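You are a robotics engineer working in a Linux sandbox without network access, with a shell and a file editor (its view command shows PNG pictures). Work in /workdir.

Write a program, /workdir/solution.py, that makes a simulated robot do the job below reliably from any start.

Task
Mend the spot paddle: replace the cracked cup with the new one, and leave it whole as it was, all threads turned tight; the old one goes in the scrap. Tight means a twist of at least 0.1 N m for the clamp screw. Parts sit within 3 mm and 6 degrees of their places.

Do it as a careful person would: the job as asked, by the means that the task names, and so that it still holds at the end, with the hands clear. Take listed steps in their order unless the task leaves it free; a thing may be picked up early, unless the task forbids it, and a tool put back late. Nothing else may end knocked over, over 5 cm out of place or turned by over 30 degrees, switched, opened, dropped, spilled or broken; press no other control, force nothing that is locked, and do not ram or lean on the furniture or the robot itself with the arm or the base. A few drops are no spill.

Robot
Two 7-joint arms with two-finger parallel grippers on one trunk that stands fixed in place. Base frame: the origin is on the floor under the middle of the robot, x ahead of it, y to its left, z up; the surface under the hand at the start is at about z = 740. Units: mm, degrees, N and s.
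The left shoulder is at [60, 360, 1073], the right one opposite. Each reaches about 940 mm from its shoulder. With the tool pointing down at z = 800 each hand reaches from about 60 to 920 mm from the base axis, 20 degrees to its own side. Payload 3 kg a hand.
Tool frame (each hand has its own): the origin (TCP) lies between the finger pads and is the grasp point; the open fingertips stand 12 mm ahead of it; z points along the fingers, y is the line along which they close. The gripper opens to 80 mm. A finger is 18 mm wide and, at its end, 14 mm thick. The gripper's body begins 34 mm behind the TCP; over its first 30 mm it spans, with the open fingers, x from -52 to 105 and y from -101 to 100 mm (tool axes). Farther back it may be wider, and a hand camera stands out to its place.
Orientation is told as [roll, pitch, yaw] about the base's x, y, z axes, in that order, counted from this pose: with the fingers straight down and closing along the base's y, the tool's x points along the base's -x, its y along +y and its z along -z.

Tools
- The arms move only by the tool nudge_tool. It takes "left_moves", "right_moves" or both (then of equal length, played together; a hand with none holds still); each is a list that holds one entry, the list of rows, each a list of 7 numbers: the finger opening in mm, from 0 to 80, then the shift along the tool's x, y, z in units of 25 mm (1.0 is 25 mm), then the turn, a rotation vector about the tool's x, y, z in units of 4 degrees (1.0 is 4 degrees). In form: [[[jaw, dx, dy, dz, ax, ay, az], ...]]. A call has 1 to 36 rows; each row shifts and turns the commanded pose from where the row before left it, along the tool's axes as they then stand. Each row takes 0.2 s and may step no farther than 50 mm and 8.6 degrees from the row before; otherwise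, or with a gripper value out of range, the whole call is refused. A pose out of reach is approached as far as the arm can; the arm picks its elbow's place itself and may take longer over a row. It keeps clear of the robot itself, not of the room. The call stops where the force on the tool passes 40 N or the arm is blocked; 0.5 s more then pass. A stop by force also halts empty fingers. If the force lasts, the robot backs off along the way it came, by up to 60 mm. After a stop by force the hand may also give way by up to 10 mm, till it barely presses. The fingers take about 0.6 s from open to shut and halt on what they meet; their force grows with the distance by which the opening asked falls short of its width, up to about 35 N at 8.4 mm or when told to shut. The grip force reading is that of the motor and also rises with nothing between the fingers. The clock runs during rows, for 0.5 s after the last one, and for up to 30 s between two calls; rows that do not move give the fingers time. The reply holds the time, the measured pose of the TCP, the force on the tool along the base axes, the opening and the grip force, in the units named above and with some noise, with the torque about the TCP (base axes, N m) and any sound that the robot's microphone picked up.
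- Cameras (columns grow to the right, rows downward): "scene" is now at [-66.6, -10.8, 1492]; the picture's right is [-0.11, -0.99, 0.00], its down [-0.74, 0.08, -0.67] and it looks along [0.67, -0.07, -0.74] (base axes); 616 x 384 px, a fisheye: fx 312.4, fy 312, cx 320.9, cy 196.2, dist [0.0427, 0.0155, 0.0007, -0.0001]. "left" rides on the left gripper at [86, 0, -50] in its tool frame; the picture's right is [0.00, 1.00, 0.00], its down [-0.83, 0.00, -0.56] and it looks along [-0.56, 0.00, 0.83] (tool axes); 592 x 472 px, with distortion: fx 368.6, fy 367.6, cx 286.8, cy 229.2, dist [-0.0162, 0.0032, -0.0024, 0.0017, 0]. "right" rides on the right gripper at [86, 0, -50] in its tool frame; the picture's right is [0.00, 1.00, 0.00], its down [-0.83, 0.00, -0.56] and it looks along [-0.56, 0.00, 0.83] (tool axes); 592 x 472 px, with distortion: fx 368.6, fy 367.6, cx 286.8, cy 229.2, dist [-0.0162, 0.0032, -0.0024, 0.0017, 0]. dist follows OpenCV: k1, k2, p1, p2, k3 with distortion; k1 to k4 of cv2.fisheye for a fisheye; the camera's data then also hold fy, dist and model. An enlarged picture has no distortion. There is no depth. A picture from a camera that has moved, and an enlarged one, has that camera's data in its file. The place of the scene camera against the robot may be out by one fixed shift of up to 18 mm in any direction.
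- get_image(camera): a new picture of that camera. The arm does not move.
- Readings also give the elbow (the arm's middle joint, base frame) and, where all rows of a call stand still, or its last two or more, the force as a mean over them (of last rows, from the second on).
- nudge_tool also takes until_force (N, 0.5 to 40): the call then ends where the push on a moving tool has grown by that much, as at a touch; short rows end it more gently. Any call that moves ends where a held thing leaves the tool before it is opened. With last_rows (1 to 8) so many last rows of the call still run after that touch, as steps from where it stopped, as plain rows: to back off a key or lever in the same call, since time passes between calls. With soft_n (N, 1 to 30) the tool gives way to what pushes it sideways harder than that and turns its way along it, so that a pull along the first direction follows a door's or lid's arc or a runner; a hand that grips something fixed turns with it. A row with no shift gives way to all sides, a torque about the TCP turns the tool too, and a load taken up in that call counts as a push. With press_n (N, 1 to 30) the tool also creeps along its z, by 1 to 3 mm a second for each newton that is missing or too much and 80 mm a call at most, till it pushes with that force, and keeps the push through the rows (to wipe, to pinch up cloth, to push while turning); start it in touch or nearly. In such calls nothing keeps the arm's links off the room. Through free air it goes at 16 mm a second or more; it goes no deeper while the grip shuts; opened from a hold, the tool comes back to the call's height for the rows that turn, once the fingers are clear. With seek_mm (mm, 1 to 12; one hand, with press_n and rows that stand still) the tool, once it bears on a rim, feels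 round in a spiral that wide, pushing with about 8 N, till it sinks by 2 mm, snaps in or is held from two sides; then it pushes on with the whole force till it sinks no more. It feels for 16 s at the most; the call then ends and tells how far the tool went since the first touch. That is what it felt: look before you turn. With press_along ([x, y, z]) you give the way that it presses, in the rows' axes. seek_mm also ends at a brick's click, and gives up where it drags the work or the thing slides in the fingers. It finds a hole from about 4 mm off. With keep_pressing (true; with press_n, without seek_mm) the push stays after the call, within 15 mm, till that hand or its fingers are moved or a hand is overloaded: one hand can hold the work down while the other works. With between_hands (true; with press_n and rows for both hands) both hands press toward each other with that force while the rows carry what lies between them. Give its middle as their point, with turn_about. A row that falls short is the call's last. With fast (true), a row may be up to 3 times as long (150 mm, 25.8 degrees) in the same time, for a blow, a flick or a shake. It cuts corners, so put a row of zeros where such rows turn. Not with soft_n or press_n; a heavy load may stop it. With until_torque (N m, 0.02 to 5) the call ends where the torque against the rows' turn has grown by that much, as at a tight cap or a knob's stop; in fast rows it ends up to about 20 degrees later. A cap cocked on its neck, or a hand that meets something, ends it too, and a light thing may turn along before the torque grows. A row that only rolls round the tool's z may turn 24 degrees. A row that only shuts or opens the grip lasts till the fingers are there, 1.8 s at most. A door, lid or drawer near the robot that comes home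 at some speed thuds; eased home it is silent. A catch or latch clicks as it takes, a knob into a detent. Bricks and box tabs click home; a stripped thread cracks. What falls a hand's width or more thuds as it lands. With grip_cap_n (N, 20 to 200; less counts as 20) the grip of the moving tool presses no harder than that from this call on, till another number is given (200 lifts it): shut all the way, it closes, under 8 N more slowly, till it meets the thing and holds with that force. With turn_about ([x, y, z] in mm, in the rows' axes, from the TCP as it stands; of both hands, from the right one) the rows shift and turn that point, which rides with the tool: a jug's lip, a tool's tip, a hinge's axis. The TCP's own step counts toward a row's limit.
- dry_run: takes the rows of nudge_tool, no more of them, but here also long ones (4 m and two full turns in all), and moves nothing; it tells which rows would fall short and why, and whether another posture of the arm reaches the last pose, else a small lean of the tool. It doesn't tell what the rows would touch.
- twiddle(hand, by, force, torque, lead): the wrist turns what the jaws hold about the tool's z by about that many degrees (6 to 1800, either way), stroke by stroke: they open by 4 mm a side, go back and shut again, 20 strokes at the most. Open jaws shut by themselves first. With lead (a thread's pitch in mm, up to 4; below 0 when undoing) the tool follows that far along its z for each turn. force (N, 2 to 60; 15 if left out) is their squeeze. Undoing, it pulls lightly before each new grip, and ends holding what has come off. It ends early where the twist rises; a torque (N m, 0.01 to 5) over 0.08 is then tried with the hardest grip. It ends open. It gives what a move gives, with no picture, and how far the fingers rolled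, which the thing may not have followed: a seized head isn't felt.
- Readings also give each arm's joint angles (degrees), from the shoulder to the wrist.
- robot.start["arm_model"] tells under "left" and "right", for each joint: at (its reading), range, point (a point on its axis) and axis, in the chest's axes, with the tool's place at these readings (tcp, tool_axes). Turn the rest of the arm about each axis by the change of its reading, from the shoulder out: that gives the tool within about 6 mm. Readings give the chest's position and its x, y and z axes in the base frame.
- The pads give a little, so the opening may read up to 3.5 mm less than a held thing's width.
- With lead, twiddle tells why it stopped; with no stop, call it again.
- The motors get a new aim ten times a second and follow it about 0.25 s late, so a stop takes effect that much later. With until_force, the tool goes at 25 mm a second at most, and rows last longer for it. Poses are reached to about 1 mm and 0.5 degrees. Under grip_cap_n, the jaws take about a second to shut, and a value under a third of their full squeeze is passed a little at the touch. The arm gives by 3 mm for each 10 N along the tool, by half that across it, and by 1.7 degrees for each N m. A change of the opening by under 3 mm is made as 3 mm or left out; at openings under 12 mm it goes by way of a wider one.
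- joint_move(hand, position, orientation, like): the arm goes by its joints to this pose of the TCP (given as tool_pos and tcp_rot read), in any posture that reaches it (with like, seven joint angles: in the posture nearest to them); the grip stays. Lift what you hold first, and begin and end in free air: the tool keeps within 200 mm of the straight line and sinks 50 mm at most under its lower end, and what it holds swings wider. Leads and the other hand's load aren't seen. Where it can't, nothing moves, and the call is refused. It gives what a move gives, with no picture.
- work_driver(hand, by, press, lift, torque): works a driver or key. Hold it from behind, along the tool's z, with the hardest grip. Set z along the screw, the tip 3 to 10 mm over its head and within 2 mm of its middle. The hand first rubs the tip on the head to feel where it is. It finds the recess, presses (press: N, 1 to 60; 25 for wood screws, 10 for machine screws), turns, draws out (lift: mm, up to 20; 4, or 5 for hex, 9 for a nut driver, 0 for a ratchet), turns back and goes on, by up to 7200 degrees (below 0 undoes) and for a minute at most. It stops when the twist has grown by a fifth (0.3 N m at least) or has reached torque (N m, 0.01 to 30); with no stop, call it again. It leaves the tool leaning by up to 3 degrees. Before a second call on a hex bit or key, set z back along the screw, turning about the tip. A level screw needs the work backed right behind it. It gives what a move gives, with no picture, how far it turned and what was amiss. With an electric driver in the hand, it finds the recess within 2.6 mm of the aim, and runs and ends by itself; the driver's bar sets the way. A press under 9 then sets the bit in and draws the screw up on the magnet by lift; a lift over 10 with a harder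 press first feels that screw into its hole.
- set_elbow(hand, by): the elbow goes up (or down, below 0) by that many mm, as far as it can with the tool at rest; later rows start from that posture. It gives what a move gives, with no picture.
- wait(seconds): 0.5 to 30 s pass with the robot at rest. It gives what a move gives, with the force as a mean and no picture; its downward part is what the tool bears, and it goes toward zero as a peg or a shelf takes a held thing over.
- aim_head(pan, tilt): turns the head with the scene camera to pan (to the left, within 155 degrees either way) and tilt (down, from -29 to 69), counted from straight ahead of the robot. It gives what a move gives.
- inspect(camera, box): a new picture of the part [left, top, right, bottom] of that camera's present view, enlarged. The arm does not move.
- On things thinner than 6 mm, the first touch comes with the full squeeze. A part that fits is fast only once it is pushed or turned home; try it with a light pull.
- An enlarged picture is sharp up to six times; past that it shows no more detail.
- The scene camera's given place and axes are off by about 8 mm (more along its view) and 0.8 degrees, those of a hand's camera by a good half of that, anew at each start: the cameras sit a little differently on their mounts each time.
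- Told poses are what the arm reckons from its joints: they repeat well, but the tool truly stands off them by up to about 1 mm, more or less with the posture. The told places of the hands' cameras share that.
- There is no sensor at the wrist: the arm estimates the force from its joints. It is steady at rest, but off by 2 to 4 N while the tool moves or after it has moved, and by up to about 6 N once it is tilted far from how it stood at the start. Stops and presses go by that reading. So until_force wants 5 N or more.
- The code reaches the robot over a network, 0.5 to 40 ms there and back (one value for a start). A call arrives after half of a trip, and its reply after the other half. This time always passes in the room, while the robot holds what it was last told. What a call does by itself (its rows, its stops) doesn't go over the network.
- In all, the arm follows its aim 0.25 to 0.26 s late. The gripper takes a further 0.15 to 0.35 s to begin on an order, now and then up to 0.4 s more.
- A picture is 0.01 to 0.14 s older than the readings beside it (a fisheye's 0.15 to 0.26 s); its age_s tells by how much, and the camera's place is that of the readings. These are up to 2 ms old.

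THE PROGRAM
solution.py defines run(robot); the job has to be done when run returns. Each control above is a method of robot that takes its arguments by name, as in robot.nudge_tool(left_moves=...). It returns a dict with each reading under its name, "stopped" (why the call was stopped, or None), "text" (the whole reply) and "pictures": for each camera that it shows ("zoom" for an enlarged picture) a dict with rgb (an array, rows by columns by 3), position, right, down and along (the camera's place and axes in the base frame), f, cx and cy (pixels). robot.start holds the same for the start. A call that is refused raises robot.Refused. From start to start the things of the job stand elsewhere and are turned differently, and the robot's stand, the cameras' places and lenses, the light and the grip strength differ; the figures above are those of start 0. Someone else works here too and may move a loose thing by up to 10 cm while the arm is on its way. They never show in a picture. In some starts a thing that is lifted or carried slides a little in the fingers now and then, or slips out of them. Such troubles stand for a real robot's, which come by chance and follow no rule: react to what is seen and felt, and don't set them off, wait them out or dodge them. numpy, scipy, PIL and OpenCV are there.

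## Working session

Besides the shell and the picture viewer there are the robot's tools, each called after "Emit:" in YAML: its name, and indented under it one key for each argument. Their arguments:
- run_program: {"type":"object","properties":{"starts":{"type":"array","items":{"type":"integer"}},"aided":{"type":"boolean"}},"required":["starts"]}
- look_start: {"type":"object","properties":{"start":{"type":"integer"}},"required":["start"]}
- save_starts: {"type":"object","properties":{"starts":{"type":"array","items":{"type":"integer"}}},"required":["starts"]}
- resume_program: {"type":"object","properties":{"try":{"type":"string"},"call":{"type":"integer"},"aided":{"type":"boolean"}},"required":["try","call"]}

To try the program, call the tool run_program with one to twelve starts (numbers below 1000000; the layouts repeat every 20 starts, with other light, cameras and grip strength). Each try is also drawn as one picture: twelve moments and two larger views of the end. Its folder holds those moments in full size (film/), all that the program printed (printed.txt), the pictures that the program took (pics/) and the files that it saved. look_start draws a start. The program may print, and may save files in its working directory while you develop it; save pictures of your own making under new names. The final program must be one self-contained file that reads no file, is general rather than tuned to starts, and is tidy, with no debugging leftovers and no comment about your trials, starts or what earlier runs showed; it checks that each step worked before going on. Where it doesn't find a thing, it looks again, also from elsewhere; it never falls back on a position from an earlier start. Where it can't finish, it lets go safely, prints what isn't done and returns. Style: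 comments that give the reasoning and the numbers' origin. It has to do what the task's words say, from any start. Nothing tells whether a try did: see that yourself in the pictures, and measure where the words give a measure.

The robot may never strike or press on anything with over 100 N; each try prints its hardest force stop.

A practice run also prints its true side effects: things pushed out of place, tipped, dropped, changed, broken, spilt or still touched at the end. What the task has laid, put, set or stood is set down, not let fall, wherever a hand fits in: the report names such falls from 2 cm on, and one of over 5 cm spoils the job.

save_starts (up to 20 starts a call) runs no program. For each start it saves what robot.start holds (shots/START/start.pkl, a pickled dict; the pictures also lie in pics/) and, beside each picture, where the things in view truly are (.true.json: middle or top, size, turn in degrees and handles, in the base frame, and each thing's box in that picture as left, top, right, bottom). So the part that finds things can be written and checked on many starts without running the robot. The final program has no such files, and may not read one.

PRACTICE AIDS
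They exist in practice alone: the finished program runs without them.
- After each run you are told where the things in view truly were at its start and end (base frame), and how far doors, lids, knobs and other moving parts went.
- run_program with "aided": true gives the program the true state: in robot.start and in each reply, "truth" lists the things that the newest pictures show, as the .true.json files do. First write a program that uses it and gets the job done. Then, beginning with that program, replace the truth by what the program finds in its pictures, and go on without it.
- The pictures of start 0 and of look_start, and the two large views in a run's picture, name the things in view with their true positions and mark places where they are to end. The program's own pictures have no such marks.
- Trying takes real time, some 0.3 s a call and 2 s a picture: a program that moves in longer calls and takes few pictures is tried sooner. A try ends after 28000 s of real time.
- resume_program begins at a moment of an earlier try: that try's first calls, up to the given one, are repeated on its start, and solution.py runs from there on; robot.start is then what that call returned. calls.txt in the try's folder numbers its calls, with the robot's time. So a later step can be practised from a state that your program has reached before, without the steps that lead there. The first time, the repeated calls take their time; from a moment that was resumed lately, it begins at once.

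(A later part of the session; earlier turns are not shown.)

```bash
cd /workdir && cat src/c_vision.py src/d_arm.py
```

```text
# -------------------------------------------------------------------- vision

class View:
    """A picture without distortion, and the pose that it was taken from."""

    def __init__(self, picture, camera, hiding, cast):
        rgb = np.asarray(picture["rgb"], np.uint8)
        self.focal = np.array([picture["f"], picture.get("fy", picture["f"])])
        self.centre = np.array([picture["cx"], picture["cy"]])
        self.size = np.array(rgb.shape[1::-1])
        if picture.get("dist") is not None:
            K = np.r_[np.c_[np.diag(self.focal), self.centre], [[0, 0, 1]]]
            maps = cv2.initUndistortRectifyMap(K, np.array(picture["dist"]), None, K, tuple(self.size), cv2.CV_32FC1)
            rgb = cv2.remap(rgb, *maps, cv2.INTER_CUBIC, borderMode=cv2.BORDER_REPLICATE)
        self.rgb = cv2.GaussianBlur(rgb.astype(np.float32), (0, 0), 0.7)
        self.pose, self.hiding = camera, hiding  # the latter rides in front of the camera
        red, green, blue = np.moveaxis(np.log(self.rgb + 4), 2, 0)
        self.tints = np.dstack([red - green, blue - green, np.log(self.rgb.mean(2) + 4)]) - np.float32(cast)
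        # Most of a picture is flat, so the median slope measures its grain.
        self.grain = float(np.median(norm(np.gradient(self.rgb[::4], axis=1), axis=2)))

    def pixels(self, points, T=SAME):
        """Where points, given in the frame T, fall in the picture."""
        seen = carry(inv(self.pose) @ T, points)
        return seen[:, :2] / np.maximum(seen[:, 2:], 1) * self.focal + self.centre

    def rays(self, uv):
        """The way through each pixel, in the base frame, for 1 mm of depth."""
        return np.c_[(uv - self.centre) / self.focal, np.ones(len(uv))] @ self.pose[:3, :3].T

    def inside(self, uv):
        return np.all((uv > 4) & (uv < self.size - 5), axis=-1)

    def depths(self, uv, solids):
        """How deep in the picture each pixel meets the first solid."""
        rays, depths = self.rays(uv).T.astype(np.float32), np.full(len(uv), 5000.0)
        for S, half in solids + self.hiding.solids:
            eye, way = carry(inv(S), self.pose[:3, 3]), np.float32(S[:3, :3].T) @ rays + 1e-9
            # Solids are shrunk a little, or each would hide its own edges.
            a, b = (np.float32(side * (half - 0.7) - eye)[:, None] / way for side in (-1, 1))
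            enter, leave = np.minimum(a, b).max(0), np.maximum(a, b).min(0)
            depths = np.where((enter > 0) & (enter < leave), np.minimum(depths, enter), depths)
        return depths

    def shown(self, shape, T, around):
        """The part of a shape that this view can see."""
        eye = carry(inv(T), self.pose[:3, 3])[None]
        solids = [(T @ S, half) for S, half in shape.solids] + around.solids
        kept = []
        for rows in shape.edges, shape.spots:
            rows = rows[facing(rows, eye)[0]]
            uv, depth = self.pixels(rows[:, :3], T), carry(inv(self.pose) @ T, rows[:, :3])[:, 2]
            kept.append(rows[self.inside(uv) & (depth > 0) & (depth < self.depths(uv, solids) + 0.1)])
        return Shape(*kept)

    def tints_at(self, uv):
        u, v = uv.round().astype(int).T
        return self.tints[v, u]

    def match(self, edges, T, reach):
        """For each edge point the picture's likeliest edge within `reach` pixels.

        Gives its place, the direction across it, and a weight from 0 to 1.
        """
        uv = self.pixels(edges[:, :3], T)
        along = self.pixels(edges[:, :3] + 0.1 * edges[:, 3:6], T) - uv
        along /= norm(along, axis=1, keepdims=True) + 1e-9
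        across = along[:, ::-1] * [1, -1]
        if not len(uv):
            return uv, across, np.zeros(0)
        offsets = np.arange(-reach - 1, reach + 1.1, 0.5)
        lines = uv[:, None] + offsets[:, None] * across[:, None]
        profile = sum(cv2.remap(self.rgb, (lines + s * along[:, None]).astype(np.float32), None, cv2.INTER_CUBIC,
                                borderMode=cv2.BORDER_REPLICATE) for s in (-1.5, 0, 1.5)) / 3
        slope = norm(profile[:, 2:] - profile[:, :-2], axis=2)
        before, peak, after = slope[:, :-2], slope[:, 1:-1], slope[:, 2:]
        strength = (peak - 2 * self.grain).clip(0) * ((peak >= before) & (peak > after))
        strength /= strength + 3 * self.grain + 2
        best = np.arange(len(uv)), np.argmax(strength / (1 + 2 * (offsets[2:-2] / reach) ** 2), 1)
        between = (after - before)[best] / (2 * peak - before - after)[best].clip(1e-6) / 4
        return uv + (offsets[2:-2][best[1]] + between.clip(-0.3, 0.3))[:, None] * across, across, strength[best]


def facing(rows, eyes):
    """For each eye, which edge points or spots are turned its way."""
    def front(k):
        return eyes @ rows[:, k:k + 3].T > np.sum(rows[:, :3] * rows[:, k:k + 3], 1)
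    if rows.shape[1] == 7:
        return front(3)
    return np.where(rows[:, 12] > 0, front(6) != front(9), front(6) | front(9))


def likeness(tints, colour):
    """1 for the very colour, 0 at the edge of its range, -1 for another one."""
    colour = COLOURS[np.int_(colour)]
    return (1 - np.sum(((tints - colour[..., :3]) / colour[..., 3:]) ** 2, axis=-1)).clip(-1)


class Judge:
    """Weighs what one view says for or against many poses of a shape at once."""

    def __init__(self, view, shape, around, near=None):
        """With no pose `near`, edges that the things around account for don't count."""
        self.view = view
        if near is not None:
            shape = view.shown(shape, near, around)
        every = 1 + len(shape.edges) // (200 if near is not None else 500)
        self.edges, self.spots = (random.permutation(rows)[::every] for rows in (shape.edges, shape.spots))
        grid = np.mgrid[2:view.size[1] + 2:4, 2:view.size[0] + 2:4]
        self.depth = view.depths(grid[::-1].reshape(2, -1).T, around.solids).reshape(grid.shape[1:])
        dx, dy = (cv2.Sobel(view.rgb, cv2.CV_32F, *order) for order in ((1, 0), (0, 1)))
        # Sobel's kernel multiplies the slope by 8.
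        self.lines = cv2.Canny(np.int16(dx), np.int16(dy), 8 * (1 + view.grain), 8 * (2 + 2 * view.grain), L2gradient=True)
        if near is None:
            known = view.shown(around, SAME, Shape()).edges
            ends = np.stack([view.pixels(known[:, :3] + s * known[:, 3:6]) for s in (-2, 2)], 1)
            cv2.polylines(self.lines, list(ends.round().astype(np.int32)), False, 0, 4)
        # For 8 directions, how far each pixel is from an edge that runs that way.
        runs = np.arctan2(2 * np.sum(dx * dy, 2), np.sum(dx * dx - dy * dy, 2)) / np.pi * 4 + 4
        self.distances = np.array([cv2.distanceTransform(np.uint8((self.lines == 0) | (abs((runs - k + 4) % 8 - 4) > 0.9)),
                                                         cv2.DIST_L2, 3) for k in range(8)])

    def cast(self, rows, C):
        """The rows seen at the poses C (camera frame): pose, row, place, pixel."""
        i, j = np.nonzero(facing(rows, -np.einsum("nij,ni->nj", C[:, :3, :3], C[:, :3, 3])))
        seen = (C[:, :3, :3] @ rows[:, :3].T)[i, :, j] + C[i, :3, 3]
        uv = (seen[:, :2] / seen[:, 2:].clip(1) * self.view.focal + self.view.centre + 0.5).astype(int)
        keep = np.flatnonzero(self.view.inside(uv))
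        keep = keep[seen[keep, 2] < self.depth[uv[keep, 1] // 4, uv[keep, 0] // 4] + 3]
        return i[keep], j[keep], seen[keep], uv[keep]

    def rate(self, poses, slack):
        """The evidence for each pose, if edges may be off by `slack` mm."""
        C = inv(self.view.pose) @ poses
        i, j, seen, uv = self.cast(self.edges, C)
        way = (C[:, :3, :3] @ self.edges[:, 3:6].T)[i, :, j]
        way = way[:, :2] * seen[:, 2:] - seen[:, :2] * way[:, 2:]
        runs = np.round(np.arctan2(way[:, 1], way[:, 0]) / np.pi * 8).astype(int) % 8
        off = self.distances[runs, uv[:, 1], uv[:, 0]] / (2 + slack * self.view.focal[0] / seen[:, 2])
        # Faint edges are often missed, so a miss weighs less than a hit; and
        # with much slack a hit says little.
        marks = np.bincount(i, (0.7 - off).clip(-0.3), len(poses)) / (1 + slack / 3)
        i, j, _, uv = self.cast(self.spots, C)
        return marks + np.bincount(i, likeness(self.view.tints_at(uv), self.spots[j, 6]), len(poses))


def scatter(poses, middle, doubt):
    """The poses, each moved at random by about `doubt`, along and about the base's axes."""
    moves = nudge(random.normal(size=(len(poses), 6)) * doubt)
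    centres = poses[:, :3, :3] @ middle + poses[:, :3, 3]
    moves[:, :3, 3] += centres - np.einsum("nij,nj->ni", moves[:, :3, :3], centres)
    return moves @ poses


def climb(judges, poses, middle, doubt, climbers):
    """Lets the best poses climb in ever smaller steps, ever fewer of them; best first."""
    doubt = np.array(doubt, float)
    poses = poses[:, None]
    for step in range(14):
        slack = doubt[:3].max()
        marks = np.concatenate([sum(judge.rate(some, slack) for judge in judges)
                                for some in np.array_split(poses.reshape(-1, 4, 4), 1 + poses.size // 8000)]).reshape(poses.shape[:2])
        order = np.argsort(-marks.max(1))[:max(4, int(climbers * 0.8 ** step))]
        best = poses[order, marks.argmax(1)[order]]
        poses = scatter(np.repeat(best, 16, 0), middle, doubt).reshape(-1, 16, 4, 4)
        poses[:, 0] = best
        doubt *= 0.82
    return best


def adjust(sightings, p, doubt, around, reaches=(5, 3, 2, 1.5)):
    """Improves the numbers p till they lay the shapes' edges on the pictures' edges.

    `sightings` are (view, shape, function from p to the shape's pose);
    `doubt` tells how far from 0 each number may well be.
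    """
    prior = np.diag(np.array(doubt, float) ** -2)
    shown = [view.shown(shape, where(p), around).edges for view, shape, where in sightings]
    for reach in reaches:
        errors, slopes, weights = [], [], []
        for (view, _, where), edges in zip(sightings, shown):
            found, across, weight = view.match(edges, where(p), reach)
            off = [np.sum((view.pixels(edges[:, :3], where(q)) - found) * across, 1) for q in (p, *(p + 0.01 * np.eye(len(p))))]
            errors.append(off[0])
            slopes.append((np.transpose(off[1:]) - off[0][:, None]) / 0.01)
            weights.append(weight)
        error, slope, weight = map(np.concatenate, (errors, slopes, weights))
        step = np.zeros(len(p))
        for _ in range(4):
            # Stray matches fade out.  Neighbouring points err alike, so each
            # counts as if it were good to 1.5 pixels only.
            trust = weight / (1 + ((error + slope @ step) / (0.3 * reach)) ** 2) ** 2 / 1.5 ** 2
            step = -np.linalg.solve(slope.T * trust @ slope + prior, slope.T * trust @ error + prior @ p)
        p = p + step
    return p


def support(shape, T, views, around):
    """The shares of the edges and of the colours that are seen where they should be."""
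    edges, colours = [], []
    for view in views:
        shown = view.shown(shape, T, around)
        found, _, weight = view.match(shown.edges, T, 2)
        edges += list((norm(found - view.pixels(shown.points, T), axis=1) < 1.2) & (weight > 0.1))
        colours += list(likeness(view.tints_at(view.pixels(shown.spots[:, :3], T)), shown.spots[:, 6]) > 0)
    # A glimpse of a few points proves nothing.
    return sum(edges) / max(len(edges), 25), (sum(colours) + 3) / (len(colours) + 3)


def refine(shape, T, views, doubt, around, pivot=None):
    """The pose near T that suits the views best.

    `doubt` is along the base's axes and about them, through `pivot` or the shape's middle.
    """
    pivot = carry(T, shape.middle) if pivot is None else pivot
    centre, p = pose(*pivot), STILL

    def where(p):
        return centre @ nudge(p) @ inv(centre) @ T
    if max(doubt[:3]) > 1:
        judges = [Judge(view, shape, around, T) for view in views]
        starts = where(random.normal(size=(200, 6)) * doubt * (np.arange(200) > 0)[:, None])
        best = climb(judges, starts, shape.middle, np.multiply(doubt, 0.5), 12)[0]
        p = as_nudge(inv(centre) @ best @ inv(T) @ centre)
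    return where(adjust([(view, shape, where) for view in views], p, doubt, around))


def guesses(judge, shape, colour, attitudes, centre, radius, count):
    """Poses that put a spot of the shape on a pixel of its colour near an unexplained edge."""
    view = judge.view
    v, u = np.nonzero((likeness(view.tints, colour) > 0.2) & (judge.distances.min(0) < 6))
    rays = view.rays(np.c_[u, v])
    points = view.pose[:3, 3] + rays * judge.depth[v // 4, u // 4, None]
    near = np.flatnonzero((norm(points[:, :2] - centre[:2], axis=1) < radius) & (points[:, 2] < BOARD_TOP + 80))
    if not len(near):
        return np.zeros((0, 4, 4))
    near, spins = random.choice(near, count), np.zeros((count, 6))
    spins[:, 5] = random.uniform(0, 360, count)
    poses = nudge(spins) @ attitudes[random.integers(len(attitudes), size=count)]
    spots = shape.spots[shape.spots[:, 6] == colour]
    upper = np.argmax((poses[:, 2, :3] @ spots[:, 3:6].T > 0.5) + random.random((count, len(spots))), axis=1)
    spots = np.einsum("nij,nj->ni", poses[:, :3, :3], spots[upper, :3])
    # The shape's lowest point is as high as what the pixel would show without it.
    heights = spots[:, 2] - np.min(poses[:, 2, :3] @ shape.points[::7].T, axis=1)
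    poses[:, :3, 3] = points[near] + rays[near] * (heights / rays[near, 2])[:, None] - spots
    return poses


def search(shape, attitudes, views, around, centre, radius):
    """The likeliest pose within `radius` of a point, or None; `attitudes` are the ways the shape may lie."""
    judges = [Judge(view, shape.outside(), around) for view in views]
    cases = list(product(judges, set(judges[0].spots[:, 6])))
    poses = np.concatenate([guesses(judge, shape, colour, np.array(attitudes), centre, radius, 6000 // len(cases))
                            for judge, colour in cases])
    if not len(poses):
        return None
    # What has only one way to lie stands flat on the board.
    size = np.ptp(shape.points, axis=0).max() / 16
    rise, lean = (size / 2, 4) if len(attitudes) > 1 else (0.7, 0.3)
    found = climb(judges, poses, shape.middle, [size, size, rise, lean, lean, 8], 60)
    found = [refine(shape, T, views, [1, 1, 1, lean, lean, 2], around) for T in found]
    return max(found, key=lambda T: sum(judge.rate(T[None], 0)[0] for judge in judges))


# ---------------------------------------------------------------------- arms

class Arm:
    """One arm with its camera, moved to poses in the base frame."""

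    def __init__(self, robot, name):
        self.robot, self.name = robot, name
        self.side = 1 if name == "left" else -1
        self.shoulder = np.array([60, 360 * self.side, 1073])
        self.reply, self.jaw, self.yaw = robot.start, 80, 0
        self.resync()
        told, camera = robot.start["pictures"][name], np.eye(4)
        camera[:3] = np.transpose([told[key] for key in ("right", "down", "along", "position")])
        self.mount, self.cast = inv(self.pose) @ nudge(as_nudge(camera)), np.zeros(3)
        self.load = self.grip = None  # what it holds, and how
        self.heard = ""

    def reading(self, what):
        return self.reply[f"{self.name}_{what}"]

    @property
    def pose(self):
        T = np.eye(4)
        T[:3, :3] = Rotation.from_euler("xyz", self.reading("tcp_rot"), degrees=True).as_matrix()
        T[:3, 3] = self.reading("tool_pos")
        return T @ DOWN

    @property
    def gap(self):
        return self.reading("finger_gap")

    @property
    def lag(self):
        """How far the tool is held above its aim; it pushes with 3.3 N a mm."""
        return self.pose[2, 3] - self.aim[2, 3]

    @property
    def body(self):
        """The hand and its load, in the tool's frame."""
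        return hand(round(self.gap)) + (self.load.shape.at(inv(self.grip.tool)) if self.load else Shape())

    # Rows add to the pose last commanded, not to the one reached, so that
    # pose is kept account of as `aim`.

    def set_aim(self, T):
        self.aim = T
        self.yaw += wrap(heading(T) - self.yaw)

    def resync(self):
        """After a stop, the robot commands the pose that the tool has."""
        self.set_aim(self.pose)
        self.readings = 1

    def send(self, steps, free=False, **options):
        """Plays (opening, step) pairs.  False if the arm was stopped or fell short."""
        for first in range(0, len(steps), 36):
            some = steps[first:first + 36]
            rows = [[float(jaw), *map(float, np.divide(v, [25, 25, 25, 4, 4, 4]))] for jaw, v in some]
            self.reply = self.robot.nudge_tool(**{self.name + "_moves": [rows]}, **options)
            self.heard += str(self.reply.get("heard", ""))
            for self.jaw, v in some:
                self.set_aim(self.aim @ nudge(v))
            stopped = self.reply["stopped"]
            if stopped:
                self.resync()
                if "left the tool" in stopped:
                    self.send([(self.jaw, STILL)] * 5)  # the fingers tell only once they have shut
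            if self.load and not self.grasps():
                thing, self.load = self.load, None
                thing.pose, thing.lost = self.pose @ inv(self.grip.tool), True
                raise Mishap(f"the {thing.name} slipped out of the fingers")
            if stopped:
                return False
        if free:
            # In free air the reading is the aim plus some 0.5 mm and 0.3
            # degrees of joint friction.  Angles are averaged for longer,
            # since their error grows into a shift on every long move.
            self.readings = min(self.readings + 1, 12)
            error = as_nudge(inv(self.aim) @ self.pose)
            if norm(error[:3]) > 6 or norm(error[3:]) > 3:
                self.resync()
                return False
            self.set_aim(self.aim @ nudge(np.r_[error[:3] / 2, error[3:] / self.readings]))
        return True

    def set_jaw(self, jaw):
        return self.send([(jaw, STILL)]) or self.send([(jaw, STILL)])

    def grasps(self):
        """Whether the opening suits the grip; the pads give by up to 3.5 mm."""
        return max(0.5, self.grip.width - 4) < self.gap < self.grip.width + 2

    def wrist_middle(self, point):
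        """The yaw in the middle of the last joint's range, -209 to 119 degrees."""
        out = point - self.shoulder
        return np.degrees(np.arctan2(out[1], out[0])) - 45 * self.side

    def reaches(self, T):
        return abs(wrap(heading(T) - self.wrist_middle(T[:3, 3]))) < 158 and tilt(T) > 130

    def line(self, A, yaw_a, B, yaw_b, stride):
        """The steps of a straight move, at most `stride` mm and 8 degrees each."""
        lean_a, lean_b = (pose(yaw=-yaw) @ T for yaw, T in ((yaw_a, A), (yaw_b, B)))
        lean = np.r_[0, 0, 0, as_nudge(inv(lean_a) @ lean_b)[3:]]
        count = int(max(norm(B[:3, 3] - A[:3, 3]) / stride, (abs(yaw_b - yaw_a) + norm(lean)) / 8) + 0.999)
        way = []
        for t in np.linspace(0, 1, count + 1):
            T = pose(yaw=yaw_a + t * (yaw_b - yaw_a)) @ lean_a @ nudge(t * lean)
            T[:3, 3] = (1 - t) * A[:3, 3] + t * B[:3, 3]
            way.append(T)
        return [(self.jaw, as_nudge(inv(a) @ b)) for a, b in zip(way, way[1:])]

    def move(self, goal, stride=8, rest=0, free=True, **options):
        """Goes straight to a pose nearby; `rest` more rows let the arm settle."""
        steps = self.line(self.aim, self.yaw, goal, self.yaw + wrap(heading(goal) - self.yaw), stride)
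        return self.send(steps + [(self.jaw, STILL)] * rest, free, **options)

    def travel(self, goal, ceiling):
        """Goes up till hand and load are above that height, across, and down to the pose."""
        points, middle = self.body.points, self.wrist_middle(goal[:3, 3])
        yaw = middle + wrap(heading(goal) - middle)
        if norm(goal[:2, 3] - self.aim[:2, 3]) < 8 and apart(goal, self.aim)[1] < 8:
            return self.move(goal, rest=2)
        start, end = (raised(T, max(0, ceiling - carry(T, points)[:, 2].min())) for T in (self.aim, goal))
        steps = self.line(self.aim, self.yaw, start, self.yaw, 20)
        steps += self.line(start, self.yaw, end, yaw, 25 if self.load else 40)
        return self.send(steps + self.line(end, yaw, goal, yaw, 15) + [(self.jaw, STILL)] * 2, free=True)

    def lower(self, goal, force=12):
        """Goes gently down to a pose; gives how far short of it the tool is held up."""
        for _ in range(4):  # a knock in passing also ends the call, so go on while that gains
            before = self.pose
            if self.move(goal, 1.5, free=False, until_force=force) or apart(before, self.pose)[0] < 0.7:
                break
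        return self.pose[2, 3] - goal[2, 3]

    def touch(self, goal):
        """Feels for a surface at about this pose, with 8 N; gives how far above the pose it is."""
        self.move(raised(goal, 3))
        self.move(raised(goal, -2.5), 1.2, free=False)
        return self.pose[2, 3] - goal[2, 3]

    def lookout(self, point, distance, yaw):
        """The upright pose that puts a point in the middle of the picture."""
        T = pose(yaw=yaw) @ DOWN
        T[:3, 3] = point - carry(T @ self.mount, np.array([0, 0, distance]))
        return T

    def view(self):
        picture = self.robot.get_image(camera=self.name)["pictures"][self.name]
        return View(picture, self.pose @ self.mount, self.body.at(self.pose), self.cast)

    def check_grip(self):
        """Measures how the load now lies in the fingers."""
        shape, T = self.load.shape, inv(self.grip.tool)
        box = [190, 230, 390, 440] if shape is SCREW else None  # the finger tips, enlarged
        reply = self.robot.inspect(camera=self.name, box=box) if box else self.robot.get_image(camera=self.name)
        views = [View(reply["pictures"]["zoom" if box else self.name], self.mount, hand(round(self.gap)), self.cast)]
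        # The pads let it slide only along them, mostly downward, and turn only about the line
        # between them.  One picture tells depth poorly, so a wider slide has to be plain to be believed.
        best = -1
        for doubt in [0.8, 0.4, 2.5, 0.7, 4, 0.7], [3, 0.5, 4, 1, 8, 1], [8, 0.5, 8, 1, 20, 1]:
            found = refine(shape, T, views, doubt, Shape(), pivot=np.array([0, 0, 8]))
            share = support(shape, found, views, Shape())[0]
            if share > best + 0.09:
                best, self.grip = share, Grip(inv(found), self.grip.opening, self.grip.width)
```

```bash
cd /workdir && sed -n 1,330p src/e_job.py
```

```text
# ----------------------------------------------------------------------- job

HOVER = 45    # above a grasp, the whole part is in the picture
THREAD = 4    # a screw is in by 4 turns of 1 mm
SURE = 0.5    # right poses find 60 to 95 % of their edges and colours, wrong ones under half
# Holes take the pins from 1.3 mm off, so tries 1 mm apart leave no gap.
PECKS = [(0, 0), (0, 0), (0, 1), (0, -1), (1, 0), (-1, 0), (0, 2), (0, -2), (1.5, 1.5), (-1.5, -1.5), (1.5, -1.5), (-1.5, 1.5)]


class Bench:
    """What stands where, and the two arms that work on it."""

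    def __init__(self, robot):
        self.robot, self.busy = robot, None
        self.left, self.right = Arm(robot, "left"), Arm(robot, "right")
        self.board, self.stand = Thing("board", BOARD + FITTINGS), Thing("stand", STAND)
        self.carrier, self.tray = Thing("carrier", CARRIER), Thing("scrap tray", TRAY, twins=spins(4))
        self.old, self.new = cup_part("cracked cup", YELLOW), cup_part("new cup", BLUE)
        # The cup's wall leaves no room for a finger beside the strip, except at its end;
        # opened to 28 mm, that finger can feel the cup's flange.
        self.strip = flat_part("pad strip", slat(5, BLACK), 44, [0.9], (-46, -25, 0, 25), 28)
        self.bar = flat_part("clamp bar", slat(9, STEEL), 49, [4.5, 1], (0, -20, 20, -42))
        self.cover = flat_part("screw cover", COVER, 59, [2, 6], (0, -20, 20, -42))
        self.screws = [screw_part("left screw", 1), screw_part("right screw", -1)]
        stack = [self.old, self.strip, self.bar, *self.screws, self.cover]
        for part in stack:
            part.place = self.seat_of(part)
        self.things = [self.board, self.stand, self.carrier, self.tray, self.new, *stack]
        self.taken = Shape()  # places on the board that turned out not to be free

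    # ------------------------------------------------------------ the scene

    def seat_of(self, part):
        return Place(self.carrier, part.seat, PIN_TOP - part.seat[2, 3])

    def shape_of(self, thing):
        """Its shape with all that sits on it."""
        return thing.shape + union(part.shape.at(part.place.offset) for part in self.things if part.place and part.place.base is thing)

    def around(self, *spared):
        """All that is known to stand there, but for these things and those in the hands."""
        spared += (self.left.load, self.right.load)
        pairs = [(thing, thing.place.base if thing.place else thing) for thing in self.things]
        return TABLE + union(thing.shape.at(thing.where) for thing, base in pairs
                             if base.pose is not None and not base.lost and thing not in spared and base not in spared)

    def obstacles(self, *spared):
        return self.around(*spared) + LEAFLET.at(self.board.pose)

    def go(self, arm, goal):
        """Takes an arm over everything to a pose, with the other one out of the way."""
        if self.busy not in (None, arm):
            self.park(self.busy)
        self.busy = arm
        ceiling = self.around().points[:, 2].max(initial=BOARD_TOP + PIN_TOP) + 10
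        for higher in 0, 40:
            if arm.travel(goal, ceiling + higher):
                return True
            arm.move(raised(arm.aim, 40))
        return False

    def park(self, arm):
        self.busy = None
        arm.travel(pose(450, 430 * arm.side, 1020) @ DOWN, BOARD_TOP + 130)

    # -------------------------------------------------------------- looking

    def orbit(self, arm, point, distance):
        """Three views of a point from three sides."""
        views, middle = [], arm.wrist_middle(point)
        for yaw in sorted((middle - 85, middle, middle + 85), reverse=arm.yaw > middle):
            goal = arm.lookout(point, distance, yaw)
            while self.board.pose is not None and arm.body.at(goal).room(self.obstacles()) < 25:
                goal = raised(goal, 20)
            self.go(arm, goal)
            views.append(arm.view())
        return views

    def calibrate(self, arm):
        """Finds carrier and board, and by them how the camera sits on this hand and tints its pictures."""
        shape = self.shape_of(self.carrier)
        for x, y in (500, 0), (550, 150), (550, -150), (400, 0), (650, 0):
            point = np.array([x, y, BOARD_TOP])
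            self.go(arm, arm.lookout(point, 450, 0))
            views = [arm.view()]
            floor = TABLE.at(pose(z=8))
            C = search(self.old.shape.at(self.old.seat) + COVER.at(self.cover.seat), [SAME], views, floor, point, 400)
            if C is None:
                continue
            C = level(C)
            views += self.orbit(arm, carry(C, np.array([-15, 0, 40])), 200)

            # Each view alone puts the carrier somewhere; the right mount makes them agree.
            def seen(view, p, T):
                return view.pose @ inv(view.pose @ nudge(p[:6])) @ T
            singly = [refine(shape, C, [view], [8, 8, 5, 0.7, 0.7, 1], Shape()) for view in views]
            marks = shape.points[::40]
            p = least_squares(lambda p: np.r_[
                np.concatenate([(view.pixels(marks, seen(view, p, C @ pose(*p[6:]))) - view.pixels(marks, T)).ravel() / 5
                                for view, T in zip(views, singly)]),
                p / [5, 5, 5, 0.6, 0.6, 0.6, 20, 20, 0.5, 5]], np.zeros(10), loss="soft_l1").x
            fix, C = nudge(p[:6]), C @ pose(*p[6:])
            for view in views:
                view.pose = view.pose @ fix

            # Then all edges of all views settle mount, carrier and board together.
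            board = BOARD + FITTINGS + STAND.at(STAND_AT)
            B = C @ inv(CARRIER_AT)
            if support(board, B, views, shape.at(C))[0] < SURE:
                B = refine(board, B, views, [50, 50, 0.3, 0.1, 0.1, 8], shape.at(C))
            p = adjust([(view, what, lambda p, view=view, T=T, k=k: seen(view, p, T @ pose(*p[k:k + 4])))
                        for view in views for what, T, k in ((shape, C, 6), (board, B, 10))],
                       np.zeros(14), [4, 4, 4, 0.5, 0.5, 0.5] + [3, 3, 0.3, 1] * 2, Shape(), (5, 4, 3, 2, 1.5))
            C, B = C @ pose(*p[6:10]), B @ pose(*p[10:])
            for view in views:
                view.pose = view.pose @ nudge(p[:6])
            if min(support(shape, C, views, Shape())[0], support(board, B, views, shape.at(C))[0]) > SURE:
                arm.mount = arm.mount @ fix @ nudge(p[:6])
                arm.cast = np.median(np.concatenate([view.tints_at(view.pixels(view.shown(BOARD, B, shape.at(C)).spots[:, :3], B))
                                                     for view in views]), axis=0) - COLOURS[SLATE, :3]
                self.carrier.pose, self.board.pose, self.stand.pose = C, B, B @ STAND_AT
                return
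        raise Trouble("the paddle was not found")

    def fit(self, thing, views, start=None, doubt=(3, 3, 0.5, 0.5, 0.5, 2)):
        """Corrects a thing's pose by the views; False if they don't show it there."""
        if thing is self.stand:
            start, doubt = self.board.pose @ STAND_AT, (1.1, 1.1, 0.2, 0.1, 0.1, 0.3)
        elif start is None:
            start = thing.pose
            if thing in (self.carrier, self.tray):
                start, doubt = level(start), (3, 3, 0.3, 0.2, 0.2, 1.5)
        shape, around = self.shape_of(thing), self.around(thing)
        T = refine(shape, start, views, doubt, around)
        if min(support(shape, T, views, around)) < SURE:
            return False
        thing.pose, thing.lost = T, False
        return True

    def seek(self, thing, views, point, radius):
        """Searches the views for a thing; of its twin poses, the one nearest to the last is kept."""
        T = search(self.shape_of(thing), thing.lies, views, self.around(thing), point, radius)
        if T is not None and thing.pose is not None:
            T = min((T @ twin for twin in thing.twins), key=lambda T: apart(T, thing.pose)[1])
        return T

    def find(self, arm, thing, haunts=()):
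        """Looks for a thing where it was last, then over ever more of the table."""
        points = [carry(self.board.pose, np.array([x, y, 20]))
                  for x, y in ((0, 0), (60, 200), (-100, 180), (-100, -180), (60, -200), (-200, 0), (0, 380), (0, -380))]
        if thing.pose is not None:
            last = np.r_[carry(thing.pose, thing.shape.middle)[:2], BOARD_TOP + 20]
            points = [last] + sorted(points, key=lambda point: norm(point - last))
        for point in points:
            views = self.orbit(arm, point, 260)
            for T in [*haunts, self.seek(thing, views, point, 170)]:
                if T is not None and support(self.shape_of(thing), T, views, self.around(thing))[0] > 0.8 * SURE:
                    near = self.orbit(arm, carry(T, thing.shape.middle), 170)
                    if self.fit(thing, near, T, (2, 2, 2, 2, 2, 2)):
                        return
        raise Trouble(f"the {thing.name} was not found")

    def confirm(self, arm, thing):
        """Makes sure that a thing is still where it was, or finds it anew."""
        if thing.lost or not self.fit(thing, self.orbit(arm, carry(thing.pose, thing.shape.middle), 260)):
            thing.lost = True
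            self.find(arm, thing)

    def survey(self):
        """Finds the loose things."""
        middle = self.board.pose[:3, 3]
        self.go(self.left, self.left.lookout(middle + [40, 0, 0], 450, 0))
        views = [self.left.view()]
        for thing in self.tray, self.new:
            T = self.seek(thing, views, middle, 450)
            if T is None or tilt(T) > 4 or not self.fit(thing, views, level(T) @ pose(z=-thing.shape.points[:, 2].min()), (3, 3, 0.3, 0.3, 0.3, 2)):
                thing.pose = T
                self.find(self.left, thing)

    # ------------------------------------------------------ moving the parts

    def room(self, arm, T, grip, obstacles):
        """The room for the hand, open and shut, that holds a thing at T in this way."""
        body = hand(grip.opening) + hand(grip.width)
        return body.at(T @ grip.tool).room(obstacles) if arm.reaches(T @ grip.tool) else -np.inf

    def choose_grip(self, arm, thing, place):
        """The first grip with room both here and at the place; else the one with most room here."""
        obstacles, T = self.obstacles(thing), thing.where
        rooms = {grip: self.room(arm, T, grip, obstacles) for grip in thing.grips}
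        for twin in thing.twins:
            for grip in thing.grips:
                if rooms[grip] > 0.3 and self.room(arm, raised(place.pose, place.fall) @ twin, grip, obstacles) > 0:
                    return grip
        grip = max(thing.grips, key=lambda grip: min(rooms[grip], 1))
        if rooms[grip] < -2:
            raise Trouble(f"the {thing.name} lies so that it cannot be grasped")
        return grip

    def spare_place(self, arm, thing):
        """A free pair of rests, else a free patch of the board, that the hand can get at."""
        if thing in self.screws:
            return Place(self.stand, STAND_HOLES[self.screws.index(thing)], 23, fall=4)
        height = -thing.shape.points[:, 2].min()
        patches = [pose(x, y, height, yaw) for yaw in (0, 90, -90, 180) for x in range(-150, 160, 20) for y in range(-270, 280, 20)]
        here = inv(self.board.pose) @ thing.where
        patches.sort(key=lambda T: norm(T[:2, 3] - here[:2, 3]) + abs(heading(T)))
        obstacles, loose = self.obstacles(thing), self.obstacles(thing, self.board) + self.taken
        fittings, grips = FITTINGS.at(self.board.pose), [thing.grips[0], arm.grip if arm.load else thing.grips[0]]
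        for offset in RESTS * (thing in (self.cover, self.bar, self.strip)) + patches:
            T, shape = self.board.pose @ offset, thing.shape.at(offset)
            # The screwdriver lies along the board's right edge.
            inside = np.all(abs(shape.points[:, :2] - [0, 55]) < [170, 235])
            if (inside and shape.at(self.board.pose).room(loose if offset[2, 3] == 8 else loose + fittings) > 7
                    and all(self.room(arm, T, grip, obstacles) > 0 for grip in grips)):
                return Place(self.board, offset, play=np.inf)
        raise Trouble(f"there is no free place for the {thing.name}")

    def locate(self, arm, thing, place, haunts):
        """Brings the open hand over a thing and measures where that is.  Gives the grip to take it by."""
        whole = thing.place.base if thing.place else thing
        for searched in False, True:
            for lost in place.base, whole:
                if lost.lost:
                    self.find(arm, lost, haunts if lost is thing else ())
            grip = self.choose_grip(arm, thing, place)
            arm.jaw = grip.opening
            if not self.go(arm, thing.where @ grip.tool @ pose(z=-HOVER)):
                raise Mishap(f"the hand did not get to the {thing.name}")
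            views = [arm.view()]
            whole.lost = not (self.fit(whole, views) or searched or whole is self.stand)
            if whole is thing and not thing.lost and place.base in (self.carrier, self.tray) and norm((thing.pose - place.pose)[:3, 3]) < 20:
                place.base.lost = not (self.fit(place.base, views) or searched)
            if not (whole.lost or place.base.lost):
                return grip

    def pick(self, arm, thing, grip):
        T = thing.where
        goal = T @ grip.tool
        arm.jaw = grip.opening
        arm.move(goal @ pose(z=-16))
        short = arm.lower(goal @ pose(z=-2))
        if short < 1.5:
            # Where the tips have to get within a hair of something, they feel for it.
            near = self.room(arm, raised(T, -1.5), grip, self.obstacles(thing)) < 0
            short = arm.touch(raised(goal, -0.9)) if near else 0
            short *= short > -1.6  # else they felt nothing
            arm.move(raised(goal, short), 1.5, free=False)
        if short > 2.5:
            raise Mishap(f"the fingers met something beside the {thing.name}")
        arm.grip = Grip(inv(T) @ arm.pose, grip.opening, grip.width)
        arm.set_jaw(0)
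        thing.loosen()
        if not arm.grasps():
            raise Mishap(f"the fingers missed the {thing.name}")
        # The fingers centre the thing between them and turn it square to them.
        slid = as_nudge(inv(grip.tool) @ arm.grip.tool) * [1, 0, 1, 0, 1, 0]
        arm.load, arm.grip.tool = thing, grip.tool @ nudge(slid)
        # What jams on the pins takes the carrier along, which drags the arm down by 4 mm
        # or more.  The cover is pulled briskly, so that the carrier's inertia helps.
        goal = arm.aim
        for height in 9, 18, 27, 36:
            if not arm.move(raised(goal, height), 9 if thing is self.cover else 4.5, free=False) or arm.lag < -3:
                arm.load = None
                arm.lower(goal)
                raise Mishap(f"the {thing.name} did not come free")

    def put(self, arm, place):
        thing = arm.load
        obstacles = self.obstacles()
        rooms = [min(self.room(arm, raised(place.pose, place.fall) @ twin, arm.grip, obstacles), 1) for twin in thing.twins]
        twin = thing.twins[np.argmax(np.round(rooms, 1))]
        if max(rooms) < -1.5:
            raise Mishap(f"the {thing.name} has to be taken another way")

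        def goal(height, x=0, y=0):
            return place.pose @ pose(x, y, height) @ twin @ arm.grip.tool
        for peck in PECKS if place.play < 3 else PECKS[:1]:
            for _ in range(4):
                over = goal(place.depth + 16)
                if not self.go(arm, over):
                    self.avoid(thing, place)
                    raise Mishap(f"the hand did not get the {thing.name} to its place")
                arm.check_grip()
                # The stand cannot have gone, and the cup hides the tray, which is wide enough anyway.
                if place.play < 3 and not self.fit(place.base, [arm.view()]) and place.base is self.carrier:
                    self.find(arm, place.base)
                if max(apart(over, goal(place.depth + 16))) < 4:
                    break
            arm.move(goal(place.depth + 6, *peck), rest=1)
            arm.move(goal(place.depth + 3, *peck), rest=1)
            if self.snap(arm, goal(0, *peck)) if thing is self.cover and place.depth else arm.lower(goal(place.fall, *peck)) < 1.8:
                arm.load, thing.pose = None, place.pose @ twin
                self.let_go(arm)
                return
            arm.move(raised(arm.aim, place.depth + 5), 4)
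        self.avoid(thing, place)
        raise Mishap(f"the {thing.name} did not go into its place")

    def avoid(self, thing, place):
        if place.base is self.board:
            self.taken += thing.shape.at(place.pose)

    def snap(self, arm, goal):
        """Presses the cover home.  It meets its catch 1 mm early, and snaps past it at 12 to 17 N."""
        if arm.lower(goal) > 2.5:
            return False
        arm.heard = ""
        while arm.lag < 8 and "snap" not in arm.heard and arm.move(raised(arm.aim, -2), 1, free=False):
            pass
        home = "snap" in arm.heard or arm.pose[2, 3] < goal[2, 3] + 0.5
        arm.move(raised(arm.aim, arm.lag), 2, free=False)
        return home

    def let_go(self, arm):
        """Opens the fingers and draws them straight back."""
        arm.set_jaw(max(arm.grip.opening if arm.grip else 18, arm.jaw))
        arm.move(arm.aim @ pose(z=-30))

    def bring(self, arm, thing, place):
        """Gets a thing to a place, whatever happens on the way.  Each round begins with a look."""
        haunts = [thing.where, place.pose]
        shaken = False
        for _ in range(10):
            try:
                if thing.lost:
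                    self.find(arm, thing, haunts)
                if shaken:
```

```bash
cd /workdir && sed -n 331,800p src/e_job.py; cat src/x_dev.py
```

```text
                    self.confirm(arm, self.carrier)
                if arm.load:
                    self.put(arm, self.spare_place(arm, thing))
                if place.base is self.tray and (shaken or thing.place):
                    self.confirm(arm, self.tray)
                shaken = False
                grip = self.locate(arm, thing, place, haunts)
                if not thing.place and place.holds(thing):
                    thing.place = place if place.play < 3 else None
                    return
                self.pick(arm, thing, grip)
                self.put(arm, place)
            except Mishap as mishap:
                print(f"Trying again: {mishap}.")
                shaken = True
                if not arm.load:
                    self.let_go(arm)
        raise Trouble(f"the {thing.name} could not be put in its place")

    def mouth_of(self, screw):
        """Where it stands on its thread before that has taken."""
        return Place(self.carrier, raised(screw.seat, THREAD), 23 - THREAD)

    def set_aside(self, arm, thing):
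        self.bring(arm, thing, self.spare_place(arm, thing))

    def seat(self, thing):
        self.bring(self.left, thing, self.seat_of(thing))

    def scrap(self):
        """The cup's middle, 41 mm from its holes, goes over the middle of the tray's 4 mm floor."""
        obstacles = self.obstacles(self.old)
        places = [Place(self.tray, spin @ pose(41, 0, 4 + 22.7), 21, 15) for spin in spins(4)]
        self.bring(self.right, self.old, max(places, key=lambda place: min(1, self.room(self.right, place.pose, self.old.grips[0], obstacles))))

    # ----------------------------------------------------------- the screws

    def straddle(self, screw, yaw):
        """Sets the open fingers round a screw in the carrier, their tips 0.9 mm over the bar."""
        arm, tool = self.right, screw.seat @ pose(0, 0, 12, yaw) @ DOWN
        arm.grip = screw.grips[0]
        for _ in range(4):
            arm.set_jaw(arm.grip.opening)
            self.go(arm, raised(self.carrier.pose @ tool, HOVER))
            if not self.fit(self.carrier, [arm.view()]):
                self.find(arm, self.carrier)
                continue
            goal = self.carrier.pose @ tool
            arm.move(raised(goal, 12))
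            bar = arm.lower(raised(goal, 3)) + 3
            bar = arm.touch(goal) if bar < 4.5 else bar
            if abs(bar) < 2:
                arm.move(raised(goal, bar + 2), 2, free=False)
                arm.move(raised(goal, bar + 0.9), 2)
                return
        raise Trouble(f"the fingers did not get round the {screw.name}")

    def spin(self, screw, way, strokes):
        """Turns a screw with the finger tips, 80 degrees a stroke: more would meet a pin.  Ends gripping it."""
        arm, step = self.right, way * np.array([0, 0, 20 / 360, 0, 0, 20])
        stroke = [(0, step)] * 4 + [(18, STILL)] + [(18, -step)] * 4 + [(0, STILL)]
        for _ in range(10):
            self.straddle(screw, 90 + 40 * way)
            going = arm.set_jaw(0) and arm.grasps()
            while going and strokes > 0:
                going = arm.send(stroke * 3) and arm.grasps() and apart(arm.pose, arm.aim)[0] < 2.5
                strokes -= 3 if going else 1
            if going:
                return
        raise Trouble(f"the {screw.name} could not be turned")

    def undo(self, screw):
        """4 turns are 18 strokes.  A screw that is free follows a lift of 3 mm."""
        arm = self.right
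        for strokes in 21, 6, 6, 6:
            self.spin(screw, -1, strokes)
            grasp = arm.aim
            arm.move(raised(grasp, 3), 1.5, free=False)
            free = arm.lag > -1.5 and arm.grasps()
            arm.move(grasp, 1.5, free=False)
            if free:
                self.let_go(arm)
                screw.place = self.mouth_of(screw)
                return self.set_aside(arm, screw)
        raise Trouble(f"the {screw.name} did not come loose")

    def proud(self):
        """How far the head just let go of stands above the bar, felt with shut fingers.  It is 4 mm high."""
        arm, grasp = self.right, self.right.pose
        arm.set_jaw(18)
        arm.move(raised(grasp, 12))
        arm.set_jaw(0)
        height = arm.touch(raised(grasp, 4 - 0.9))
        arm.move(raised(grasp, 30))
        return height

    def do_up(self, screw):
        """Turns a screw down, and on till the fingers slip on it, which they do at about 0.2 N m."""
        arm = self.right
        self.bring(arm, screw, self.mouth_of(screw))
        for strokes in 21, 9, 9, 9, None:
            if strokes is None:
                raise Trouble(f"the {screw.name} did not go down")
            self.spin(screw, 1, strokes)
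            if self.proud() < 1:
                break
        screw.place = self.seat_of(screw)
        # 6 strokes make up for that last millimetre.  The wrist's estimate of
        # the twist strays by 0.1 N m, so it may take some tries to confirm it.
        for strokes in 6, *[0, 3] * 5:
            self.spin(screw, 1, strokes)
            arm.reply = self.robot.twiddle(hand=arm.name, by=70, force=35, torque=0.11, lead=1)
            arm.resync()
            self.let_go(arm)
            if "torque" in str(arm.reply["stopped"]):
                return
        raise Trouble(f"the {screw.name} did not get tight")

    def leave(self):
        """Sets down what is still held, opens the hands and takes them away."""
        for arm in self.left, self.right:
            if arm is not self.busy:
                continue
            try:
                if arm.load:
                    self.put(arm, self.spare_place(arm, arm.load))
            except (Mishap, Trouble):
                if arm.load:
                    arm.lower(raised(arm.aim, BOARD_TOP - arm.body.at(arm.aim).points[:, 2].min()))
            arm.load = None
            self.let_go(arm)
            self.park(arm)


def run(robot):
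    bench = Bench(robot)
    left, right, screws = bench.left, bench.right, bench.screws
    steps = [("clear the view", bench.park, left),
             ("find the paddle with the right hand", bench.calibrate, right),
             ("find the paddle with the left hand", bench.calibrate, left),
             ("find the scrap tray and the new cup", bench.survey),
             ("take the cover off", bench.set_aside, left, bench.cover),
             *[(f"take the {screw.name} out", bench.undo, screw) for screw in screws],
             *[(f"take the {part.name} off", bench.set_aside, left, part) for part in (bench.bar, bench.strip)],
             ("scrap the cracked cup", bench.scrap),
             *[(f"fit the {part.name}", bench.seat, part) for part in (bench.new, bench.strip, bench.bar)],
             *[(f"do up the {screw.name}", bench.do_up, screw) for screw in screws],
             ("press the cover on", bench.seat, bench.cover)]
    try:
        while steps:
            _, step, *arguments = steps[0]
            step(*arguments)
            steps.pop(0)
        print("The paddle is mended.")
    except (Mishap, Trouble, robot.Refused) as reason:
        print(f"Giving up: {reason}. Not done: {'; '.join(step[0] for step in steps)}.")
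    finally:
        bench.leave()


# ---- development only: logging, and staged drops
import pickle, io, time, traceback
from PIL import Image
DROP = None
LOG = open('log.txt', 'w', buffering=1); _print = print
def log(*a): _print(*a, file=LOG)
def print(*a): _print(f"[{ST['t']:.0f}s #{ST['n']}]", *a); log('!!', *a)
ST = dict(t=0, n=0, truth=[], k=0, bench=None)
np.set_printoptions(suppress=True, precision=1, linewidth=200)
class Log:
    def __init__(s, robot): s.r = robot; s.start = robot.start; s.Refused = robot.Refused
    def __getattr__(s, name):
        def call(**kw):
            if DROP and name == 'nudge_tool': r = DROP(s.r, kw) or s.r.nudge_tool(**kw)
            else: r = getattr(s.r, name)(**kw)
            ST['grip'] = max(ST.get('grip', 0), r.get('right_grasp_force', 0)); ST['n'] += 1; ST['t'] = r.get('time', ST['t']); ST['truth'] = r.get('truth', ST['truth'])
            if name not in ('get_image', 'inspect'):
                h = 'right' if 'right_moves' in kw or kw.get('hand') == 'right' else 'left'
                log(f"  {ST['n']} {r['time']} {h[0]} {r[h+'_tool_pos']} {r[h+'_tcp_rot']} F{r[h+'_wrist_force']} gap {r[h+'_finger_gap']} j7 {r[h+'_joint angles'][6]}",
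                    (r['stopped'] or '').replace('the force on the tool', 'F').replace('stopped in ', '')[:70], r.get('heard', ''))
                if name == 'twiddle': log('TWIDDLE', r['stopped'], r.get('fingers rolled'), r.get('strokes'), [(t['centre'][1], t['yaw']) for t in ST['truth'] if t['name'] == 'clamp screw'])
            return r
        return call
def terr(thing, T):
    names = {'carrier': 'paddle carrier', 'scrap tray': 'red scrap tray', 'pad strip': 'rubber pad strip', 'left screw': 'clamp screw', 'right screw': 'clamp screw'}
    c = [t for t in ST['truth'] if t['name'] == names.get(thing.name, thing.name) and 'centre' in t]
    if not c: return ''
    m = carry(T, thing.shape.middle); t = min(c, key=lambda t: norm(m - t['centre']))
    return f"ERR {m - t['centre']} yaw {(heading(T) - t['yaw']) % 180 - 90:.1f} tilt {tilt(T):.0f}/{t['tilt']}"
def overlay(view, shape, T, around):
    im = np.clip(view.rgb, 0, 255).astype('uint8').copy(); e = view.shown(shape, T, around).edges
    if len(e):
        uv = view.pixels(e[:, :3], T); f, ac, w = view.match(e, T, 2); ok = (norm(f - uv, axis=1) < 1.2) & (w > .1)
        for u, o in zip(uv, ok): cv2.circle(im, tuple(np.round(u * 16).astype(int)), 12, (0, 255, 0) if o else (255, 0, 0), -1, cv2.LINE_AA, 4)
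    return im
def snap_shot(tag, views, shape, T, around):
    ST['k'] += 1; Image.fromarray(np.hstack([overlay(v, shape, T, around) for v in views])).save(f"v{ST['k']:03d}_{tag.replace(' ', '')}.jpg", quality=88); return ST['k']
def flat(s): return s.edges, s.spots, s.solids
def png(p):
    p = dict(p); b = io.BytesIO(); Image.fromarray(np.asarray(p['rgb'], np.uint8)).save(b, 'png', compress_level=1); p['rgb'] = b.getvalue(); return p
def dump(tag, views, **kw):
    pickle.dump(dict(views=[(png(v.raw), v.pose, flat(v.hiding), v.rawcast) for v in views], truth=ST['truth'], **kw), open(f"d{ST['k']:03d}_{tag.replace(' ', '')}.pkl", 'wb'))
_vi = View.__init__
def _v(self, picture, camera, hiding, cast): _vi(self, picture, camera, hiding, cast); self.raw = picture; self.rawcast = cast
View.__init__ = _v
_support = support; SUP = []
def support(shape, T, views, around):
    r = _support(shape, T, views, around); SUP.append((r, shape, T, views, around)); del SUP[:-4]; return r
_fit = Bench.fit
def fit(self, thing, views, *a, **k):
    old = thing.pose; ok = _fit(self, thing, views, *a, **k); r, shape, T, _, around = SUP[-1]
    n = snap_shot(thing.name + ('' if ok else 'X'), views, shape, T, around)
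    if not ok: dump('fit' + thing.name, views, name=thing.name, start=a[0] if a else old, T=T, shape=flat(shape), around=flat(around))
    log(f"FIT v{n} {thing.name} {ok} {r[0]:.2f} {r[1]:.2f} at {as_nudge(T)}", '' if old is None else f"moved {as_nudge(inv(old) @ T)}", terr(thing, T)); return ok
Bench.fit = fit
_seek = Bench.seek
def seek(self, thing, views, point, radius):
    t0 = time.process_time(); T = _seek(self, thing, views, point, radius); around = self.around(thing); shape = self.shape_of(thing)
    n = snap_shot('seek' + thing.name, views, shape, SAME if T is None else T, around)
    if len(views) > 1: dump('seek' + thing.name, views, name=thing.name, T=T, point=point, radius=radius, shape=flat(shape), around=flat(around))
    log(f"SEEK v{n} {thing.name}", None if T is None else (as_nudge(T), np.round(_support(shape, T, views, around), 2).tolist(), terr(thing, T)), round(time.process_time() - t0, 1)); return T
Bench.seek = seek
_cg = Arm.check_grip
def check_grip(self):
    old = self.grip.tool; _cg(self); _, shape, _, views, _ = SUP[-1]; n = snap_shot('held' + self.load.name, views, shape, inv(self.grip.tool), Shape())
    dump('held' + self.load.name, views, name=self.load.name, old=old, tool=self.pose)
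    log(f"HELD v{n} {self.load.name}", [round(float(s[0][0]), 2) for s in SUP[-3:]], as_nudge(inv(old) @ self.grip.tool), terr(self.load, self.pose @ inv(self.grip.tool)))
Arm.check_grip = check_grip
def traced(name):
    f = getattr(Bench, name)
    def g(self, *a, **k):
        ST['bench'] = self
        log(f"> {name}", *[x.name if hasattr(x, 'name') else f"{x.base.name} {as_nudge(x.offset)}" if isinstance(x, Place) else as_nudge(x.tool) if isinstance(x, Grip) else x for x in a if not isinstance(x, list)]); return f(self, *a, **k)
    setattr(Bench, name, g)
for _n in 'calibrate bring pick put find confirm spin straddle'.split(): traced(_n)
_proud = Bench.proud
def proud(self):
    h = _proud(self); log('PROUD', round(h, 1), 'grip', ST.get('grip')); return h
Bench.proud = proud
_run = run
def run(robot):
    t0 = time.process_time()
    try: _run(Log(robot))
    except Exception: _print(traceback.format_exc()[-900:])
    _print('cpu', round(time.process_time() - t0))
```

```bash
cd /workdir && for s in 145 152 158; do echo == $s; grep -n -i "force on\|F passed\|blocked\| F " runs/031_start$s/log.txt | grep -v "grown\|grew" | cut -c1-220 | head -8; done; ls runs/031_start152 | head -20
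```

```text
== 145
331:  319 612.0 r [366.2, -185.9, 785.1] [0.0, -0.1, 0.0] F[0.3, -2.0, 3.2] gap 18.3 j7 28.3 row 5 (right hand): F passed its limit at 41 N (the readings are from  
344:  331 627.0 r [406.1, -11.9, 823.2] [0.1, 0.5, 45.1] F[-0.5, 1.1, 2.5] gap 9.0 j7 3.1 row 15 (right hand): F changed by as much as was asked; the commanded  
== 152
291:  258 489.5 r [364.8, -135.8, 785.2] [0.0, 0.0, -0.2] F[-1.1, -1.1, 5.9] gap 17.6 j7 -1.6 row 5 (right hand): F passed its limit at 68 N (the readings are from  
== 158
291:  292 560.1 l [435.7, -302.0, 1001.1] [0.9, -1.6, -86.0] F[0.7, 2.8, -3.3] gap 71.6 j7 -3.3 row 4 (left hand): F passed its limit at 44 N (the readings are from a 
calls.txt
d006_heldscrewcover.pkl
d010_heldleftscrew.pkl
d015_heldrightscrew.pkl
d019_heldclampbar.pkl
d022_heldpadstrip.pkl
d026_heldcrackedcup.pkl
d030_heldnewcup.pkl
d032_heldnewcup.pkl
d037_heldpadstrip.pkl
d042_heldclampbar.pkl
d047_heldleftscrew.pkl
film
film.png
log.txt
pics
printed.txt
solution.py
v001_seekscraptray.jpg
v002_scraptray.jpg
```

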